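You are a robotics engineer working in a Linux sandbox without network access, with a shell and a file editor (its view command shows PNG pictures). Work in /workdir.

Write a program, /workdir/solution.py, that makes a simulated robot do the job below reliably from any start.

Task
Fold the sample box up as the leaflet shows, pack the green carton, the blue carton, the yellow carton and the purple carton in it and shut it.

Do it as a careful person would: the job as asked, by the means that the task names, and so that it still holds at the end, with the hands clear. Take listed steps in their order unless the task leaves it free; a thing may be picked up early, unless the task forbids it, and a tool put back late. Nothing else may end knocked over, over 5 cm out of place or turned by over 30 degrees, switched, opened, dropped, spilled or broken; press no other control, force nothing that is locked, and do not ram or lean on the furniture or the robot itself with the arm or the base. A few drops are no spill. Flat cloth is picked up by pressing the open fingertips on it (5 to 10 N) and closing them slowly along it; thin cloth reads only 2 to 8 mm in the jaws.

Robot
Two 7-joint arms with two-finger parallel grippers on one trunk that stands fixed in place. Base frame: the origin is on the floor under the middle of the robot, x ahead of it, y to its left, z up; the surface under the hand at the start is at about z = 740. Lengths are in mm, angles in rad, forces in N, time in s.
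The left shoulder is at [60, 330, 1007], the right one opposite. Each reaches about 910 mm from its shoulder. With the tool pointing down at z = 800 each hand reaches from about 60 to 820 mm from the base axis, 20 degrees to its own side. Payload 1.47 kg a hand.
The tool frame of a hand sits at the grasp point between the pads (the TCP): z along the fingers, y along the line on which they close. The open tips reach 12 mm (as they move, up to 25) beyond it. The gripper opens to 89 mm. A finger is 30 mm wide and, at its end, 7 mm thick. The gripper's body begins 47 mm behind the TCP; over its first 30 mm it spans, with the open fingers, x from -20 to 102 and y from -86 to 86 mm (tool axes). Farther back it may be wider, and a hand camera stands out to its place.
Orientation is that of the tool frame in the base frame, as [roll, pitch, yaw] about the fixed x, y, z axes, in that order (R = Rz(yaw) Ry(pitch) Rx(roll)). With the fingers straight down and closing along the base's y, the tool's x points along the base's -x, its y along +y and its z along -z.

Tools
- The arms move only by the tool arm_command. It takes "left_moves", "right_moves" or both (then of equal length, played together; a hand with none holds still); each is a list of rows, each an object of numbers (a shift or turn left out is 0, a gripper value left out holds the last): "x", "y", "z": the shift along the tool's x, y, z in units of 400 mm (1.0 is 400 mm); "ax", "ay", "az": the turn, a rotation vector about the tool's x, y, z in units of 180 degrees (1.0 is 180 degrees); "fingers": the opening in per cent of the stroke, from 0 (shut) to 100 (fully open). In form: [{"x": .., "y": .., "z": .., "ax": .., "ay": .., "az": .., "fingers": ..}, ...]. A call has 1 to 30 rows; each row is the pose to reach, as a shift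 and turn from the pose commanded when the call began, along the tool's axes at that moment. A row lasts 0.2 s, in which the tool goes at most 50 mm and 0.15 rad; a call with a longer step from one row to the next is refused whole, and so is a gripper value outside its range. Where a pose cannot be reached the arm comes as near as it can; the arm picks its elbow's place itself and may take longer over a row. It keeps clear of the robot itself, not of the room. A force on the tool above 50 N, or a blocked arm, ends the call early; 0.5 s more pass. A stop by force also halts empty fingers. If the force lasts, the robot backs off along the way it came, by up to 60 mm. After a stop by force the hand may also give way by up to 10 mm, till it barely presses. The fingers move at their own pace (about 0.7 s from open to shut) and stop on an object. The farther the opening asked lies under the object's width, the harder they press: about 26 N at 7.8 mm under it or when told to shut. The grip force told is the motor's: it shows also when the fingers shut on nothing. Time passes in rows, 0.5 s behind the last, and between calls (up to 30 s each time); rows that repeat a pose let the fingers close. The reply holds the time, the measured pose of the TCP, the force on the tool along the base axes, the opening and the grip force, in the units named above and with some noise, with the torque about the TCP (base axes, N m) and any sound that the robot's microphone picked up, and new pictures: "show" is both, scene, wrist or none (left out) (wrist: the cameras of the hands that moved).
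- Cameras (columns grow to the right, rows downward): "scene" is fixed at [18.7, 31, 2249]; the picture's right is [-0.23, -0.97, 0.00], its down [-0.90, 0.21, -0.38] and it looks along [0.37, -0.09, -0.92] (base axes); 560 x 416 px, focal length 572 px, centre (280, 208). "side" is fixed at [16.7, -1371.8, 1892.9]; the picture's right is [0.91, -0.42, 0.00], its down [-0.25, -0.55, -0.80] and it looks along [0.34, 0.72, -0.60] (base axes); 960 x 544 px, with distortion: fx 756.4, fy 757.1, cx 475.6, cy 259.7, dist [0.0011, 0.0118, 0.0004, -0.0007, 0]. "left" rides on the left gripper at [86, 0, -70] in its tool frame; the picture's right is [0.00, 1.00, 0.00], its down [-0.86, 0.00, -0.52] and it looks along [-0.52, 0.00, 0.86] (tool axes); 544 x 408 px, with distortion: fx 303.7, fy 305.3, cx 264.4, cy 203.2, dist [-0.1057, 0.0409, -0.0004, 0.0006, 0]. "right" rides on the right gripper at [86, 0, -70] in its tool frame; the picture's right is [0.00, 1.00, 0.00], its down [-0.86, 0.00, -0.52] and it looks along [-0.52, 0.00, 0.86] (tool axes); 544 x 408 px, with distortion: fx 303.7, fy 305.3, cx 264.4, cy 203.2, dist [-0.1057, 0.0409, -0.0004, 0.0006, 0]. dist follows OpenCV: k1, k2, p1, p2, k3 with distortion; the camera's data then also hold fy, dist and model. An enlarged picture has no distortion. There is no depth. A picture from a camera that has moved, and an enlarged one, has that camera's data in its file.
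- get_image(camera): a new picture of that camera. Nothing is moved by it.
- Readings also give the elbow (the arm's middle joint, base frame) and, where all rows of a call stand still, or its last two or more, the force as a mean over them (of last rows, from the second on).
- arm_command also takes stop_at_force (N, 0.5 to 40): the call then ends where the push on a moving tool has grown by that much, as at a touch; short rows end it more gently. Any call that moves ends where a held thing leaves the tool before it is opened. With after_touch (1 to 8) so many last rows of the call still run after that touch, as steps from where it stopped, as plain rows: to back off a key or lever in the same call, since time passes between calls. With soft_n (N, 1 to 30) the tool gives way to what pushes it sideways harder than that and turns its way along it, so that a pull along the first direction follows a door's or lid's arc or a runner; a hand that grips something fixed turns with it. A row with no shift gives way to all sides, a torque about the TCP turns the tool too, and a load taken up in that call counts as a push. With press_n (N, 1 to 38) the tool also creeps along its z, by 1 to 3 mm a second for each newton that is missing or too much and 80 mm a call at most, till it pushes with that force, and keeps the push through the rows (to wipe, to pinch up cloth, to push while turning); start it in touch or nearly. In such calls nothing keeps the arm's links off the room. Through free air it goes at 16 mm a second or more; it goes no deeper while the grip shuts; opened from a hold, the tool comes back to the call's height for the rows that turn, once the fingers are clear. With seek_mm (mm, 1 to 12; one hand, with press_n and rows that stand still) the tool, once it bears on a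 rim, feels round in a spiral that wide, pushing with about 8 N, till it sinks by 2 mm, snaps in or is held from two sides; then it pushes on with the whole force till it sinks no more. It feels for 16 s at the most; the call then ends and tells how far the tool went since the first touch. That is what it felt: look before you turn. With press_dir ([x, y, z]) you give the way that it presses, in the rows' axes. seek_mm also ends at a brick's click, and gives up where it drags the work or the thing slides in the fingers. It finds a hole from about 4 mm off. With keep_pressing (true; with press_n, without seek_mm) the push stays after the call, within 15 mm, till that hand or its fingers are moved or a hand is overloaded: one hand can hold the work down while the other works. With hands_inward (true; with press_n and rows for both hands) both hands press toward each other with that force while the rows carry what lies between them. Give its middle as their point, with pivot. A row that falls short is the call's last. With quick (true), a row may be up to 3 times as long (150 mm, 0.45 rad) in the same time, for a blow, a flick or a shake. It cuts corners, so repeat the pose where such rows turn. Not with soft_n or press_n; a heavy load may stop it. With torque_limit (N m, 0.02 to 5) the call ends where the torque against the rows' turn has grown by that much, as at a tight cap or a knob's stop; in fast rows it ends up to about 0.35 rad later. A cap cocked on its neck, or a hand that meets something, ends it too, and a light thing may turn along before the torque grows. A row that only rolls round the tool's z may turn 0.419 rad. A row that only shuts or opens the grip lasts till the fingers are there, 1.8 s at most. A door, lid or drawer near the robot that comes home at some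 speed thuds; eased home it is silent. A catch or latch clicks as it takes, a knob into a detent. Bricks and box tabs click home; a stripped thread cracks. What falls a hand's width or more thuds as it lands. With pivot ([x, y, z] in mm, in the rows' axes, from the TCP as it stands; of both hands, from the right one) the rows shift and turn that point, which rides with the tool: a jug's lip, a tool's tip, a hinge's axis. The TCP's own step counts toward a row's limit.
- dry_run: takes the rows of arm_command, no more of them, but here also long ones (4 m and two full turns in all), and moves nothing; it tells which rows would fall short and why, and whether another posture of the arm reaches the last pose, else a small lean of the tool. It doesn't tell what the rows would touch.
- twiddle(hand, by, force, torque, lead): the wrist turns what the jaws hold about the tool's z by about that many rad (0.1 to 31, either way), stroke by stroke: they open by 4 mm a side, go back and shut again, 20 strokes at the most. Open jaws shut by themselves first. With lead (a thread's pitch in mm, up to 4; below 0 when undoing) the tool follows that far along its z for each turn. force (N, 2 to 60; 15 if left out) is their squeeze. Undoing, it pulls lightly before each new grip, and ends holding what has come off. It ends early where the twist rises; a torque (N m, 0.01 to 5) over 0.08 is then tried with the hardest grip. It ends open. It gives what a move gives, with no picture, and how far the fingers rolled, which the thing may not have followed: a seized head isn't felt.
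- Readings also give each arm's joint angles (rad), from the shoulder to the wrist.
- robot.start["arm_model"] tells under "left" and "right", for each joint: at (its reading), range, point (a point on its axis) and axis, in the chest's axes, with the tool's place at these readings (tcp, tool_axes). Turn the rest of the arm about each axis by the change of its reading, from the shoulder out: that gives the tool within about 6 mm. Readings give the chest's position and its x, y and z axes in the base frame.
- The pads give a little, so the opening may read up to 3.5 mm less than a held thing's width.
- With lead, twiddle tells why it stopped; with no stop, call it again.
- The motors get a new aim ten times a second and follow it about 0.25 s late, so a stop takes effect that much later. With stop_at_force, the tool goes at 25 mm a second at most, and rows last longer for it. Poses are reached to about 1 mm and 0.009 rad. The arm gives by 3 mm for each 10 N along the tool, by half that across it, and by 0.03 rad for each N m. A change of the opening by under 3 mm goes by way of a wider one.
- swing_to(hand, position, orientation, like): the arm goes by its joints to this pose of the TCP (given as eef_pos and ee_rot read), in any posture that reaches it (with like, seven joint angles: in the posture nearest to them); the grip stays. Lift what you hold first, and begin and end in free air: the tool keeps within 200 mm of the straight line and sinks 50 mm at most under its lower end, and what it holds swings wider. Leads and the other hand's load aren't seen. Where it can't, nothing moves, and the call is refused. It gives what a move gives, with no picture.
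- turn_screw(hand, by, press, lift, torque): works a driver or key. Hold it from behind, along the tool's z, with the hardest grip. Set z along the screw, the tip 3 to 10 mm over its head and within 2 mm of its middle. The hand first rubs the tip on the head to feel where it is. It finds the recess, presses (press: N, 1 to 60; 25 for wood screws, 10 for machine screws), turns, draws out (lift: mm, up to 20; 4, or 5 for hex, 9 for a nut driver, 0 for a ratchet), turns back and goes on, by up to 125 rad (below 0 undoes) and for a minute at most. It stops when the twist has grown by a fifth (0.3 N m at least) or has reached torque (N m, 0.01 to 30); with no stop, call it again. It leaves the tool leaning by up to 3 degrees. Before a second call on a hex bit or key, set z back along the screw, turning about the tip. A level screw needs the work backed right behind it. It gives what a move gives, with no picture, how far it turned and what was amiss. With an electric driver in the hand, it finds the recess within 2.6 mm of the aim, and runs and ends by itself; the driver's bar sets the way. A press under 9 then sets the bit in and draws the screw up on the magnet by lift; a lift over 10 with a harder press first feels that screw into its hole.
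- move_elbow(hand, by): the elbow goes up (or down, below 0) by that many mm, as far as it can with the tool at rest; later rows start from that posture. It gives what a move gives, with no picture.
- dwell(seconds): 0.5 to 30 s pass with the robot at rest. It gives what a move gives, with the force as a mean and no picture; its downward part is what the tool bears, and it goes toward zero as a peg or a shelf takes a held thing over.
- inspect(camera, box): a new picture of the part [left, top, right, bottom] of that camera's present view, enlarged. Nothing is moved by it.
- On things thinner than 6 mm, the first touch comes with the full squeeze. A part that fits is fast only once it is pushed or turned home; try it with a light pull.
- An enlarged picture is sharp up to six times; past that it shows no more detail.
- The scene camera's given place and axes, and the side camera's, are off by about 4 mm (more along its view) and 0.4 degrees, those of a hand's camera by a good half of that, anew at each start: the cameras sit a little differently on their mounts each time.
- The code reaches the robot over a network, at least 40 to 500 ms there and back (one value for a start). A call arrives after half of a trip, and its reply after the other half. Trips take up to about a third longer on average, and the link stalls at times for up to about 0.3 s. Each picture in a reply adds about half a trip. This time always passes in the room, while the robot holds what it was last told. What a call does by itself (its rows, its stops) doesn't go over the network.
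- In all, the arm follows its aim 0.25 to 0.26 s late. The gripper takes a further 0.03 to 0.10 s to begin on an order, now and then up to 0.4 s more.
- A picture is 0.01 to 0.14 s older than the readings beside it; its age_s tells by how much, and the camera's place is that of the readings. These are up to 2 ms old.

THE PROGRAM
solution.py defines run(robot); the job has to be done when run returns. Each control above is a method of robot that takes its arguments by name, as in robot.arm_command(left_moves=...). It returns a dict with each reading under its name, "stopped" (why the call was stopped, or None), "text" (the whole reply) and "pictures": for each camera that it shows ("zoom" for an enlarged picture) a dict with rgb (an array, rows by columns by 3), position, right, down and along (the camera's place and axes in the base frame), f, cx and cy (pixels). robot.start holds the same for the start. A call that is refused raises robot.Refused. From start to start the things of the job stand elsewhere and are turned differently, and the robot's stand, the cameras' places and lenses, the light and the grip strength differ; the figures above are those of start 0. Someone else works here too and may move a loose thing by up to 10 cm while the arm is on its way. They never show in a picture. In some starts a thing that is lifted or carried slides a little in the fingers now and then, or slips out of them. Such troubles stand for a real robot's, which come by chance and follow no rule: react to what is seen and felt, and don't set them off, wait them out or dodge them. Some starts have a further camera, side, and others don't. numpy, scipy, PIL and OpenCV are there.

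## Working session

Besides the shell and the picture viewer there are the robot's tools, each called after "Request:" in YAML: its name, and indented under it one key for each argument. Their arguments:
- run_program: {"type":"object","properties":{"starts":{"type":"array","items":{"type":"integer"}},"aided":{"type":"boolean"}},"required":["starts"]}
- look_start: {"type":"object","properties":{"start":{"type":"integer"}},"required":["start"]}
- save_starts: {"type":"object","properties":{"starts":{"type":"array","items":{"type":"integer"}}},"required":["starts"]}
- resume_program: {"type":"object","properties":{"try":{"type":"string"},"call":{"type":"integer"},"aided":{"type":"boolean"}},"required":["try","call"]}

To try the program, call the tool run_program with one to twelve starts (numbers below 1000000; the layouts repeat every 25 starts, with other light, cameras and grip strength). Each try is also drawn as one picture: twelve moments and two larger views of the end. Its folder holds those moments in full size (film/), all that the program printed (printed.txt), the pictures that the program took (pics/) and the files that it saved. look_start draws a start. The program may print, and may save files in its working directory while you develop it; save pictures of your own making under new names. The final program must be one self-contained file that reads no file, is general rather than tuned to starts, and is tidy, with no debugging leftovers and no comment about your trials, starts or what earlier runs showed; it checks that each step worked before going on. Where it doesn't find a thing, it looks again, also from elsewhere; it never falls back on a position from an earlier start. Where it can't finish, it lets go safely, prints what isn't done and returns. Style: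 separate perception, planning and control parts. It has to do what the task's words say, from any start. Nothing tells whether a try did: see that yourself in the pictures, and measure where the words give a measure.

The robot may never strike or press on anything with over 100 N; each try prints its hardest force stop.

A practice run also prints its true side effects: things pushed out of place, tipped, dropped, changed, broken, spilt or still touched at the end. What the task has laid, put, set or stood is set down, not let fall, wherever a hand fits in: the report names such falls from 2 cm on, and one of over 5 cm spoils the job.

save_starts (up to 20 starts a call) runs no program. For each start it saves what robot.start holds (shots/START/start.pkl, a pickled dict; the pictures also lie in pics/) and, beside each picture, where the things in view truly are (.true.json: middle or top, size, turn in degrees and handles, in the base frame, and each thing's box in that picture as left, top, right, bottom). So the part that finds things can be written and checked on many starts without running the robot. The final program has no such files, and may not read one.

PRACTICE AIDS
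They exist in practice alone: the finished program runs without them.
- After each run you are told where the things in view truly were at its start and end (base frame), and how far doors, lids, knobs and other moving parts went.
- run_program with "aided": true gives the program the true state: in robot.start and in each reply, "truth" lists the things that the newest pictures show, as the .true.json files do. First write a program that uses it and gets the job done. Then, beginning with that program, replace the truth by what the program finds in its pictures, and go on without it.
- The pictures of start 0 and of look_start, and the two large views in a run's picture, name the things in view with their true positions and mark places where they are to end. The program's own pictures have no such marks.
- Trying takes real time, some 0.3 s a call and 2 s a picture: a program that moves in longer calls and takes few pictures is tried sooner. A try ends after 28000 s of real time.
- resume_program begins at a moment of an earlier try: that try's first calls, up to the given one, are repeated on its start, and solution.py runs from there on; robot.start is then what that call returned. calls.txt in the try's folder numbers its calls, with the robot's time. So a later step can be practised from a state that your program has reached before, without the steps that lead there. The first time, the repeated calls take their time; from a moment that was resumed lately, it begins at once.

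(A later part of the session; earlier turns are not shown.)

```bash
cd /workdir && ls -la . dev && wc -l dev/*.py
```

```text
.:
total 88
drwxr-xr-x  8 agent agent  4096 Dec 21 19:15 .
drwxr-xr-x 22 root  root   4096 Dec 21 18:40 ..
drwxr-xr-x  2 agent agent  4096 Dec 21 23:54 __pycache__
drwxr-xr-x  2 agent agent  4096 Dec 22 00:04 dev
drwxr-xr-x  2 agent agent  4096 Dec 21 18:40 pics
drwxr-xr-x 48 agent agent  4096 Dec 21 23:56 runs
drwxr-xr-x 27 agent agent  4096 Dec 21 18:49 shots
-rw-r--r--  1 agent agent 44117 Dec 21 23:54 solution.py
drwxr-xr-x  3 agent agent  4096 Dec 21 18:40 start0

dev:
total 3676
drwxr-xr-x 2 agent agent    4096 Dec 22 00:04 .
drwxr-xr-x 8 agent agent    4096 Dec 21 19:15 ..
-rw-r--r-- 1 agent agent     109 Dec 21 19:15 b.sh
-rw-r--r-- 1 agent agent    8515 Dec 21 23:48 core.py
-rw-r--r-- 1 agent agent    4007 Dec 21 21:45 dbg.py
-rw-r--r-- 1 agent agent    1134 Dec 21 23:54 e1.py
-rw-r--r-- 1 agent agent    1406 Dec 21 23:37 e1_full.py
-rw-r--r-- 1 agent agent     351 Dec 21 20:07 kin.py
-rw-r--r-- 1 agent agent    4393 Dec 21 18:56 lib0.py
-rw-r--r-- 1 agent agent 1095327 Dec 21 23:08 m1.png
-rw-r--r-- 1 agent agent  826787 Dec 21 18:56 m2.png
-rw-r--r-- 1 agent agent    3185 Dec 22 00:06 model.py
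-rw-r--r-- 1 agent agent     798 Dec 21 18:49 mont.py
-rw-r--r-- 1 agent agent     992 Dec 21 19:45 orth.py
-rw-r--r-- 1 agent agent 1716400 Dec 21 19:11 ortho5.png
-rw-r--r-- 1 agent agent   14830 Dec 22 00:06 see.py
-rw-r--r-- 1 agent agent   30461 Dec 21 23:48 sk.py
-rw-r--r-- 1 agent agent    2213 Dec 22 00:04 t_cal.py
-rw-r--r-- 1 agent agent     558 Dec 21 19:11 util.py
  222 dev/core.py
   42 dev/dbg.py
   23 dev/e1.py
   26 dev/e1_full.py
    5 dev/kin.py
   81 dev/lib0.py
   70 dev/model.py
   14 dev/mont.py
   18 dev/orth.py
  284 dev/see.py
  435 dev/sk.py
   33 dev/t_cal.py
   10 dev/util.py
 1263 total
```

```bash
cd /workdir && cat dev/core.py dev/model.py
```

```text
import math
import re

import cv2
import numpy as np
from scipy.optimize import least_squares
from scipy.spatial.transform import Rotation

# =============================================================================
# Geometry
# =============================================================================

TABLE_Z = 740.0
STROKE = 88.9
FINGER_WIDTH = 30.0
HANDS = ("left", "right")
SIGN = {"left": -1, "right": 1}
HAND_AT = {-1: "left", 1: "right"}


class Trouble(Exception):
    """A step did not work and could not be put right."""


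def vec(*v):
    return np.array(v, float).ravel()


def unit(v):
    v = np.asarray(v, float)
    return v / np.linalg.norm(v)


def sind(a):
    return math.sin(math.radians(a))


def cosd(a):
    return math.cos(math.radians(a))


def wrap(a, period=360.0):
    return (a + period / 2) % period - period / 2


def rot(axis, degrees):
    return Rotation.from_rotvec(unit(axis) * math.radians(degrees)).as_matrix()


def rot_z(degrees):
    c, s = cosd(degrees), sind(degrees)
    return np.array([[c, -s, 0], [s, c, 0], [0, 0, 1.0]])


def tool_axes(fingers, camera):
    """Tool orientation from the way the fingers point and the side the camera is on."""
    z = unit(fingers)
    x = unit(vec(camera) - z * (vec(camera) @ z))
    return np.column_stack([x, np.cross(z, x), z])


def tip_reach(width):
    """How far the fingertips stand beyond the TCP at this opening."""
    return math.sqrt(55.0 ** 2 - (width / 2 - 9.0) ** 2) - 30.0


class Pose:
    """A TCP pose in the base frame, with an opening in mm (None keeps the last)."""

    def __init__(self, p, R, width=None):
        self.p, self.R, self.width = vec(p), R, width

    def shifted(self, *d):
        return Pose(self.p + vec(*d), self.R, self.width)

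    def opened(self, width):
        return Pose(self.p, self.R, width)


class Frame:
    """An upright frame on the table top."""

    def __init__(self, x, y, yaw):
        self.x, self.y, self.yaw = float(x), float(y), float(yaw)
        self.origin, self.R = vec(x, y, TABLE_Z), rot_z(yaw)

    def to_base(self, points):
        return np.asarray(points, float) @ self.R.T + self.origin

    def from_base(self, points):
        return (np.asarray(points, float) - self.origin) @ self.R

    def tip(self, point, axes, width, pad=None, corner=None):
        """The pose that puts the middle between the fingertips at a point of this frame. With pad it
        is the finger that lies in that direction, with corner the tip's corner in that direction."""
        p = vec(point) - axes[:, 2] * tip_reach(width)
        if pad is not None:
            p -= axes[:, 1] * np.sign(axes[:, 1] @ vec(pad)) * width / 2
        if corner is not None:
            p -= axes[:, 0] * np.sign(axes[:, 0] @ vec(corner)) * FINGER_WIDTH / 2
        return Pose(self.to_base(p), self.R @ axes, width)


# =============================================================================
# Control
# =============================================================================

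class Kinematics:
    """Joint angles of one arm for a pose, with the elbow kept up."""

    def __init__(self, model, chest, chest_axes):
        self.at, self.range = vec(*model["at"]), np.array(model["range"])
        self.points = np.array(model["point"]) @ chest_axes + chest
        self.axes = np.array(model["axis"]) @ chest_axes
        self.tcp = np.array(model["tcp"]) @ chest_axes + chest
        self.tool = (np.array(model["tool_axes"]) @ chest_axes).T

    def forward(self, q):
        p, R = self.tcp, self.tool
        for i in range(6, -1, -1):
            turn = Rotation.from_rotvec(unit(self.axes[i]) * (q[i] - self.at[i])).as_matrix()
            p, R = self.points[i] + turn @ (p - self.points[i]), turn @ R
        return p, R

    def inverse(self, pose):
        def error(q):
            p, R = self.forward(q)
            return np.r_[p - pose.p, 200 * Rotation.from_matrix(R @ pose.R.T).as_rotvec(), 5 * q[2]]

        seed = vec(0, 0, 0, 1.8, 0, 1.2, 0)
        return least_squares(error, seed, bounds=self.range.T).x


class Arms:
    """Moves the hands through absolute poses and keeps the latest readings."""

    def __init__(self, robot):
        self.robot, self.reading, self.sounds = robot, dict(robot.start), []
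        start = robot.start
        self.kinematics = {h: Kinematics(start["arm_model"][h], vec(*start["chest position"]),
                                         np.array(start["chest axes"])) for h in HANDS}
        self.aim = {h: self.pose(h) for h in HANDS}

    def pose(self, hand):
        R = Rotation.from_euler("xyz", self.reading[hand + "_ee_rot"]).as_matrix()
        return Pose(self.reading[hand + "_eef_pos"], R)

    def force(self, hand):
        return vec(*self.reading[hand + "_force"])

    def width(self, hand):
        return self.reading[hand + "_width"]

    def fingertip(self, hand, pad=None):
        pose, width = self.pose(hand), self.width(hand)
        p = pose.p + pose.R[:, 2] * tip_reach(width)
        if pad is not None:
            p += pose.R[:, 1] * np.sign(pose.R[:, 1] @ vec(pad)) * width / 2
        return p

    def take(self, reply):
        self.reading.update(reply)
        return reply

    def swing(self, hand, pose):
        like = self.kinematics[hand].inverse(pose)
        self.take(self.robot.swing_to(hand=hand, position=pose.p.tolist(), like=like.tolist(),
                                      orientation=Rotation.from_matrix(pose.R).as_euler("xyz").tolist()))
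        self.aim[hand] = pose

    def move(self, paths, step=45.0, turn=0.14, rest=0, carrying=False, **options):
        """Play {hand: pose or list of poses} together, at most step mm and turn rad a row.
        Card that springs out from between the fingers ends a call too; unless something is
        being carried, the move then goes on. Returns why the robot stopped early, or None."""
        rows = self._rows(paths, step, turn, rest)
        while len(next(iter(rows.values()))):
            part = {h: r[:30] for h, r in rows.items()}
            moves = {h + "_moves": [self._row(self.aim[h], pose) for pose in r] for h, r in part.items()}
            reply = self.take(self.robot.arm_command(**moves, **options))
            stop = reply["stopped"] or ("out of reach" if "out of reach" in reply["text"] else None)
            if not stop:
                self.aim.update({h: r[-1] for h, r in part.items()})
                rows = {h: r[30:] for h, r in rows.items()}
                continue
            meant = dict(self.aim)
            self.settle(*HANDS)
            if carrying or "left the tool" not in stop:
                return stop
            done = int(re.search(r"row (\d+)", reply["text"]).group(1))
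            remaining = {h: rows[h][min(done, len(rows[h]) - 1):] if h in rows else meant[h] for h in HANDS}
            rows = self._rows(remaining, step + 1, turn + 0.005, 0)
        return None

    def settle(self, *hands):
        """Take the measured pose as the commanded one."""
        self.aim.update({h: self.pose(h) for h in hands})

    def _rows(self, paths, step, turn, rest):
        paths = {h: p if isinstance(p, list) else [p] for h, p in paths.items()}
        last = {h: self.aim[h] for h in paths}
        rows = {h: [] for h in paths}
        for i in range(max(map(len, paths.values()))):
            goal = {h: p[min(i, len(p) - 1)] for h, p in paths.items()}
            turns = {h: Rotation.from_matrix(last[h].R.T @ goal[h].R).as_rotvec() for h in paths}
            count = max(1, *(math.ceil(max(np.linalg.norm(goal[h].p - last[h].p) / step,
                                           np.linalg.norm(turns[h]) / turn)) for h in paths))
            for h in paths:
                for k in np.arange(1, count + 1) / count:
                    rows[h].append(Pose(last[h].p + k * (goal[h].p - last[h].p),
                                        last[h].R @ Rotation.from_rotvec(k * turns[h]).as_matrix(),
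                                        goal[h].width))
            last = goal
        return {h: r + r[-1:] * rest for h, r in rows.items()}

    @staticmethod
    def _row(origin, pose):
        shift = origin.R.T @ (pose.p - origin.p) / 400
        turn = Rotation.from_matrix(origin.R.T @ pose.R).as_rotvec() / math.pi
        row = dict(zip(("x", "y", "z", "ax", "ay", "az"), np.r_[shift, turn].tolist()))
        if pose.width is not None:
            row["fingers"] = float(np.clip(100 * pose.width / STROKE, 0, 100))
        return row

# =============================================================================
# The box and the cartons
# =============================================================================
# Box frame: origin under the middle of the floor, X to the right, Y toward the lid, Z up.

CARD = 3.0
MIDDLE = vec(0, 47, 0)
CARTON = vec(40, 70, 21)


def both_halves(points):
    return points + [(-x, y) for x, y in points[::-1]]


def panel_table():
    """name: (parent, point on the hinge, way from the hinge to the free edge, outline when flat)"""
    panels = {
        "floor": (None, (0, 0, 0), (0, 1, 0), both_halves([(106.5, -59), (106.5, 59)])),
        "front": ("floor", (0, -59, 1.5), (0, -1, 0), both_halves([(108.1, -94), (108.1, -59)])),
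        "top": ("front", (0, -94, 1.5), (0, -1, 0), both_halves([(103.6, -100.8), (103.6, -94)])),
        "inner": ("top", (0, -100.8, 1.5), (0, -1, 0), both_halves([(100.7, -133.7), (103.4, -100.8)])),
        "back": ("floor", (0, 59, 1.5), (0, 1, 0), both_halves([(106.5, 59), (106.5, 94.1)])),
        "lid": ("back", (0, 94.1, 1.5), (0, 1, 0), both_halves([(103, 94.1), (103, 202.1)])),
        "flap": ("lid", (0, 202.1, 1.5), (0, 1, 0), both_halves([(97.5, 202.1), (85.3, 229.2)])),
    }
    for hand, s in SIGN.items():
        half = {
            "side": ("floor", (106.5, 0, 1.5), (1, 0, 0), [(106.5, -56), (141.6, -56), (141.6, 56), (106.5, 56)]),
            "back ear": (hand + " side", (0, 55.6, 1.5), (0, 1, 0),
                         [(110.2, 55.6), (139.6, 55.6), (139.6, 78.6), (129.5, 98.5), (110.2, 98.5)]),
            "front ear": (hand + " side", (0, -55.6, 1.5), (0, -1, 0),
                          [(110.2, -55.6), (139.6, -55.6), (139.6, -79.6), (129.5, -100), (110.2, -100)]),
            "tab": ("inner", (0, -133.7, 1.5), (0, -1, 0),
                    [(40.9, -133.6), (76.4, -133.6), (73.8, -136.7), (43.6, -136.7)]),
            "wing": ("lid", (102, 0, 1.5), (1, 0, 0),
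                     [(102, 101), (107.2, 102), (111.3, 104.5), (118.2, 111.3), (123.7, 120), (129, 130.3),
                      (129, 185.6), (102, 196.3)]),
        }
        for name, (parent, hinge, out, outline) in half.items():
            panels[f"{hand} {name}"] = (parent, vec(hinge) * (s, 1, 1), vec(out) * (s, 1, 1),
                                        [(s * x, y) for x, y in outline])
    return panels


PANELS = panel_table()


def slab(outline, height):
    return np.array([(x, y, z) for z in (0.0, height) for x, y in outline])


def box_solids(frame, folds):
    """The corners of every panel in the base frame, for these fold angles in degrees."""
    placed = {None: (frame.R, frame.origin)}
    solids = {}
    for name, (parent, hinge, out, outline) in PANELS.items():
        R, p = placed[parent]
        if folds.get(name):
            turn = rot(np.cross(out, (0, 0, 1)), folds[name])
            R, p = R @ turn, p + R @ (vec(hinge) - turn @ vec(hinge))
        placed[name] = R, p
        solids[name] = slab(outline, CARD) @ R.T + p
    return solids


def carton_solid(frame, size=CARTON):
    w, l, h = size / (2, 2, 1)
    return frame.to_base(slab([(-w, -l), (w, -l), (w, l), (-w, l)], h))
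```

```bash
cd /workdir && cat dev/see.py
```

```text
# =============================================================================
# Perception
# =============================================================================
# Colours are log(R/G) and log(B/G), taken against the bench mat in the same picture.

CARD_TINT = vec(0.19, -0.32)
CARTON_TINTS = {"green": vec(-0.25, -0.6), "blue": vec(-0.31, 0.29),
                "yellow": vec(0.13, -0.65), "purple": vec(0.33, 0.4)}


def ramp(values, low, high):
    return np.clip((values - low) / (high - low), 0, 1).astype(np.float32)


def grid(xs, ys, z=TABLE_Z):
    x, y = np.meshgrid(xs, ys, indexing="ij")
    return np.stack([x, y, np.full(x.shape, z)], -1)


def sample(image, uv):
    uv = uv.astype(np.float32)
    return cv2.remap(image, uv[..., 0], uv[..., 1], cv2.INTER_LINEAR)


class View:
    """One undistorted picture, the place of its camera, and what its pixels look like."""

    MARGIN = 24

    def __init__(self, camera, picture, mount):
        self.camera, self.mount = camera, mount
        self.position = vec(picture["position"])
        self.axes = np.column_stack([picture[k] for k in ("right", "down", "along")])
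        self.focal = vec(picture["f"], picture.get("fy", picture["f"]))
        self.centre = vec(picture["cx"], picture["cy"]) + self.MARGIN
        self.shape = tuple(n + 2 * self.MARGIN for n in picture["rgb"].shape[:2])
        lens = [np.array([[self.focal[0], 0, c[0]], [0, self.focal[1], c[1]], [0, 0, 1]])
                for c in (self.centre - self.MARGIN, self.centre)]
        maps = cv2.initUndistortRectifyMap(lens[0], vec(picture.get("dist", np.zeros(5))), None, lens[1],
                                           self.shape[::-1], cv2.CV_32FC1)
        logs = np.log(cv2.remap(picture["rgb"].astype(np.float32), *maps, cv2.INTER_LINEAR) + 12)
        colour = np.dstack([logs[..., 0] - logs[..., 1], logs[..., 2] - logs[..., 1], logs.max(2)])
        colour -= self._mat_colour(colour)
        self.tint, self.light = colour[..., :2], colour[..., 2]
        lit = ramp(self.light, -1.3, -1.0)
        self.warmth = (self.tint @ CARD_TINT / (CARD_TINT @ CARD_TINT)).astype(np.float32) * lit
        aside = self.tint @ unit((CARD_TINT[1], -CARD_TINT[0]))
        self.thing = np.maximum(ramp(np.linalg.norm(self.tint, axis=2), 0.08, 0.3), ramp(self.light, 0.12, 0.3))
        self.thing *= ramp(self.light, -2.0, -1.6)
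        plain = ramp(np.abs(aside), 0.2, 0.12) * lit
        self.card = ramp(self.warmth, 0.45, 0.7) * plain
        self.mat = ramp(np.abs(self.warmth), 0.32, 0.2) * plain * ramp(self.light, 0.35, 0.25)

    def _mat_colour(self, colour):
        """The commonest cool colour on the bench in front of the robot."""
        seen = sample(colour, self.pixels(grid(np.arange(400, 700, 6), np.arange(-360, 340, 6)))).reshape(-1, 3)
        for pixels in (seen, colour[::4, ::4].reshape(-1, 3)):
            cool = pixels[(pixels[:, 2] > 4.3) & (pixels[:, 1] - pixels[:, 0] > -0.05)]
            if len(cool) > 100:
                return np.median(cool, axis=0)
        return np.zeros(3, np.float32)

    def coloured(self, name):
        """How much each pixel looks like the print on this carton."""
        tint = CARTON_TINTS[name]
        along, aside = (self.tint @ v / (tint @ tint) for v in (tint, vec(tint[1], -tint[0])))
        slack = 0.16 if name == "yellow" else 0.35
        return (ramp(along, 0.55, 0.75) * ramp(np.abs(aside) / np.maximum(along, 0.1), slack + 0.1, slack)
                * ramp(self.light, -1.3, -1.0))

    def pixels(self, points, mount=None):
        """Where points of the base frame show. A mount is the camera's error: a shift and a turn."""
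        mount = self.mount if mount is None else mount
        local = ((points - self.position) @ self.axes - mount[:3]) @ Rotation.from_rotvec(mount[3:]).as_matrix()
        return self.centre + self.focal * local[..., :2] / np.maximum(local[..., 2:], 1.0)

    def silhouette(self, solids):
        mask = np.zeros(self.shape, np.uint8)
        for solid in solids:
            hull = cv2.convexHull(np.clip(self.pixels(solid), -2000, 2000).astype(np.float32))
            cv2.fillConvexPoly(mask, np.round(hull * 16).astype(np.int32), 1, shift=4)
        return mask


class Contour:
    """Points on the silhouette of some solids, each matched to an edge against the mat."""

    def __init__(self, view, solids, shown, inside, reach):
        self.view, mask, first, found = view, view.silhouette(solids), 0, []
        for solid, used in zip(solids, shown):
            uv = view.pixels(solid)
            hull = cv2.convexHull(uv.astype(np.float32), returnPoints=False).ravel() if used else []
            for i, j in zip(hull, np.roll(hull, -1)):
                way = uv[j] - uv[i]
                count = min(int(np.linalg.norm(way) / 4), 150)
                for t in (np.arange(count) + 0.5) / count if count else ():
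                    found.append((first + i, first + j, t, *unit((way[1], -way[0]))))
            first += len(solid)
        found = np.array(found + [(0, 0, 0, 0, 0)])
        self.ends, self.share, self.normal = found[:, :2].astype(int), found[:, 2:3], found[:, 3:]
        self.edge = view.pixels(self.points(np.vstack(solids)))
        outside = self.edge[:, None] + self.normal[:, None] * vec(2.5, 5)[:, None]
        self._keep(~sample(mask, outside).any(1) & (sample(view.light, outside) != 0).all(1))
        self.expected = len(self.edge)
        if self.expected:
            self._match(inside, reach)

    def _keep(self, kept):
        self.ends, self.share, self.normal, self.edge = (a[kept] for a in
                                                         (self.ends, self.share, self.normal, self.edge))

    def _match(self, inside, reach):
        offsets = np.arange(-reach - 4, reach + 4.1, 0.5)
        line = self.edge[:, None] + self.normal[:, None] * offsets[:, None]
        profile, mat = sample(inside, line), sample(self.view.mat, line)
        level, mat = cv2.blur(profile, (3, 1)), cv2.blur(mat, (3, 1))
        steps = (np.minimum(level[:, :-12], 1) - level[:, 12:]) * (mat[:, 12:] > 0.6)
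        sharpness = profile[:, 4:-8] - profile[:, 8:-4]
        best = np.argmax((steps > 0.55) * (sharpness + 1 - np.abs(offsets[6:-6]) / (2 * reach + 8)), axis=1)
        rows = np.arange(len(best))
        high, low = level[rows, best], level[rows, best + 12]
        window = profile[rows[:, None], best[:, None] + np.arange(2, 11)]
        filled = np.clip((window - low[:, None]) / np.maximum(high - low, 0.1)[:, None], -0.1, 1.1)
        self.edge = self.edge + self.normal * (offsets[best + 2] - 0.25 + 0.5 * filled.sum(1))[:, None]
        self._keep(steps[rows, best] > 0.55)

    def points(self, corners):
        return corners[self.ends[:, 0]] * (1 - self.share) + corners[self.ends[:, 1]] * self.share

    def misses(self, corners, mount=None):
        """How far, in pixels, each point lies outside its edge."""
        return ((self.view.pixels(self.points(corners), mount) - self.edge) * self.normal).sum(1)


def fit_outline(views, insides, shape, spreads, shown=None, reaches=(14, 6, 3), mounts=None):
    """Fit shape(values), a list of solids, to the pictures; spreads say how far from 0 each value is
    likely to be. mounts(values, view) may also vary the cameras. Returns the values, their
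    uncertainty and the number of contour points that agree."""
    values = np.zeros(len(spreads))
    for reach in reaches:
        solids = shape(values)
        for view in views if mounts else ():
            view.mount = mounts(values, view)
        contours = [Contour(view, solids, shown or [True] * len(solids), inside, reach)
                    for view, inside in zip(views, insides)]

        def misses(v):
            corners = np.vstack(shape(v))
            return np.concatenate([c.misses(corners, mounts and mounts(v, c.view)) for c in contours])

        def cost(v):
            m, scale = misses(v), max(0.6, reach / 4)
            return np.r_[np.sign(m) * scale * np.sqrt(np.log1p((m / scale) ** 2)), v / spreads]

        result = least_squares(cost, values, x_scale=spreads, max_nfev=12)
        values = result.x
    doubt = np.sqrt(np.diag(np.linalg.inv(result.jac.T @ result.jac)))
    return values, doubt, int((np.abs(misses(values)) < 1.2).sum())


class Plan:
    """A map of a part of the bench, seen from above."""

    def __init__(self, low, high, cell, z=TABLE_Z):
        self.xs, self.ys = (np.arange(a, b, cell) for a, b in zip(low, high))
        self.cell, self.points = cell, grid(self.xs, self.ys, z)

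    def gather(self, views, images):
        """What the images show at each cell, as a mean over the views that see it."""
        places = [view.pixels(self.points) for view in views]
        light = np.array([sample(view.light, uv) for view, uv in zip(views, places)])
        clear = (light != 0) & (light > -1.3)
        total = (np.array([sample(image, uv) for image, uv in zip(images, places)]) * clear).sum(0)
        return (total / np.maximum(clear.sum(0), 1)).astype(np.float32)

    def search(self, evidence, solids_at, yaws):
        """The frame at which the footprint of solids_at(frame) covers most evidence, and its mean."""
        half = math.ceil(np.linalg.norm(np.vstack(solids_at(Frame(0, 0, 0)))[:, :2], axis=1).max() / self.cell)
        padded = cv2.copyMakeBorder(evidence, half, half, half, half, cv2.BORDER_CONSTANT)
        best = (-np.inf, None)
        for yaw in yaws:
            stamp = np.zeros((2 * half + 1,) * 2, np.float32)
            for solid in solids_at(Frame(0, 0, yaw)):
                corners = np.round(16 * (solid[:, 1::-1] / self.cell + half)).astype(np.int32)
                cv2.fillConvexPoly(stamp, cv2.convexHull(corners), 1, shift=4)
            _, score, _, (j, i) = cv2.minMaxLoc(cv2.matchTemplate(padded, stamp / stamp.sum(), cv2.TM_CCORR))
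            if score > best[0]:
                best = score, Frame(self.xs[i], self.ys[j], yaw)
        return best[::-1]


class Bench:
    """The mat, bounded by its light border, and where it is bare."""

    def __init__(self, views):
        self.plan = plan = Plan((190, -700), (950, 700), 2.0)
        light = plan.gather(views, [view.light for view in views])
        self.front = self._border(plan.xs, light[:, np.abs(plan.ys) < 320], plan.xs < 520) - 6
        across = light[(plan.xs > self.front + 30) & (plan.xs < self.front + 380)].T
        self.left = self._border(plan.ys, across, plan.ys > 200) + 6
        self.right = self._border(plan.ys, across, plan.ys < -200) - 6
        self.bare = plan.gather(views, [view.mat for view in views]) > 0.45

    @staticmethod
    def _border(places, light, allowed):
        profile = np.median(light, axis=1)
        ridge = np.convolve(profile, np.ones(3) / 3, "same") - np.maximum(np.roll(profile, 6), np.roll(profile, -6))
        ridge[~allowed] = 0
        if ridge.max() < 0.04:
            raise Trouble("the edge of the bench was not found")
        near = (np.abs(places - places[ridge.argmax()]) < 7) * np.maximum(ridge, 0)
        return float(places @ near / near.sum())


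class BoxSighting:
    """The box's frame and folds as fitted to some pictures."""

    def __init__(self, views, frame, folds, loose, parts=None, reaches=(14, 6, 3)):
        names = list(loose)

        def state(v):
            return (Frame(frame.x + v[0], frame.y + v[1], frame.yaw + v[2]),
                    {**folds, **{n: folds.get(n, 0) + d for n, d in zip(names, v[3:])}})

        values, doubt, self.support = fit_outline(
            views, [view.warmth for view in views], lambda v: list(box_solids(*state(v)).values()),
            vec(15, 15, 5, *loose.values()), [parts is None or n in parts for n in PANELS], reaches)
        self.frame, self.folds = state(values)
        solids = [s for n, s in box_solids(self.frame, self.folds).items() if parts is None or n in parts]
        masks = [view.silhouette(solids) > 0 for view in views]
        card, mat = (sum(getattr(view, k)[mask].sum() for view, mask in zip(views, masks)) for k in ("card", "mat"))
        self.stray = mat / (card + mat + 1)
        self.doubt = doubt[:3]


def search_box(views, folds):
    plan = Plan((200, -520), (880, 520), 4.0)
    evidence = plan.gather(views, [view.card - view.mat for view in views])
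    frame, score = plan.search(evidence, lambda f: list(box_solids(f, folds).values()), range(-180, 180, 3))
    return frame if score > 0.4 else None


def likeliest_fold(views, frame, folds, name, angles):
    """The angle of one fold at which the box's silhouette covers most card and least mat.
    Of angles that the pictures can't tell apart, the earliest is taken."""
    scores = np.array([sum((view.card - view.mat)[view.silhouette(box_solids(frame, {**folds, name: a}).values()) > 0]
                           .sum() for view in views) for a in angles])
    return angles[int(np.argmax(scores > scores.max() - 25))]


def calibrate_cameras(views, frame):
    """Each hand camera's mounting error, from pictures of the flat blank taken from several sides."""
    def mounts(v, view):
        return v[3:9] if view.camera == "left" else v[9:]

    values, _, support = fit_outline(
        views, [view.warmth for view in views],
        lambda v: list(box_solids(Frame(frame.x + v[0], frame.y + v[1], frame.yaw + v[2]), {}).values()),
        vec(10, 10, 3, *[2, 2, 3, 0.005, 0.005, 0.005] * 2), reaches=(8, 3, 3), mounts=mounts)
    return {"left": values[3:9], "right": values[9:]} if support > 80 * len(views) else None


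def find_carton(views, name, bench):
    """The frame of a carton, its Y along the long side, or None."""
    plan = Plan((bench.front - 20, bench.right - 70), (bench.front + 540, bench.left + 20), 3.0, TABLE_Z + 14)
    colours = [view.coloured(name) for view in views]
    _, amount, _, (j, i) = cv2.minMaxLoc(cv2.GaussianBlur(plan.gather(views, colours), (0, 0), 7))
    if amount < 0.04:
        return None
    near = vec(plan.xs[i], plan.ys[j])
    plan = Plan(near - 75, near + 75, 1.5, TABLE_Z + 12)
    evidence = [np.maximum(own, view.thing * (1 - view.card)) - view.mat - 0.5 * view.card * (1 - own)
                - 2 * sum(view.coloured(other) for other in CARTON_TINTS if other != name)
                for view, own in zip(views, colours)]
    frame, score = plan.search(plan.gather(views, evidence), lambda f: [carton_solid(f)], range(0, 180, 4))
    if score < 0.4:
        return None
    values, doubt, support = fit_outline(
        views, [view.thing for view in views],
        lambda v: [carton_solid(Frame(frame.x + v[0], frame.y + v[1], frame.yaw + v[2]))], vec(5, 5, 8),
        reaches=(6, 3, 2))
    find_carton.info = amount, score, support, doubt, values
    return Frame(frame.x + values[0], frame.y + values[1], frame.yaw + values[2])
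```

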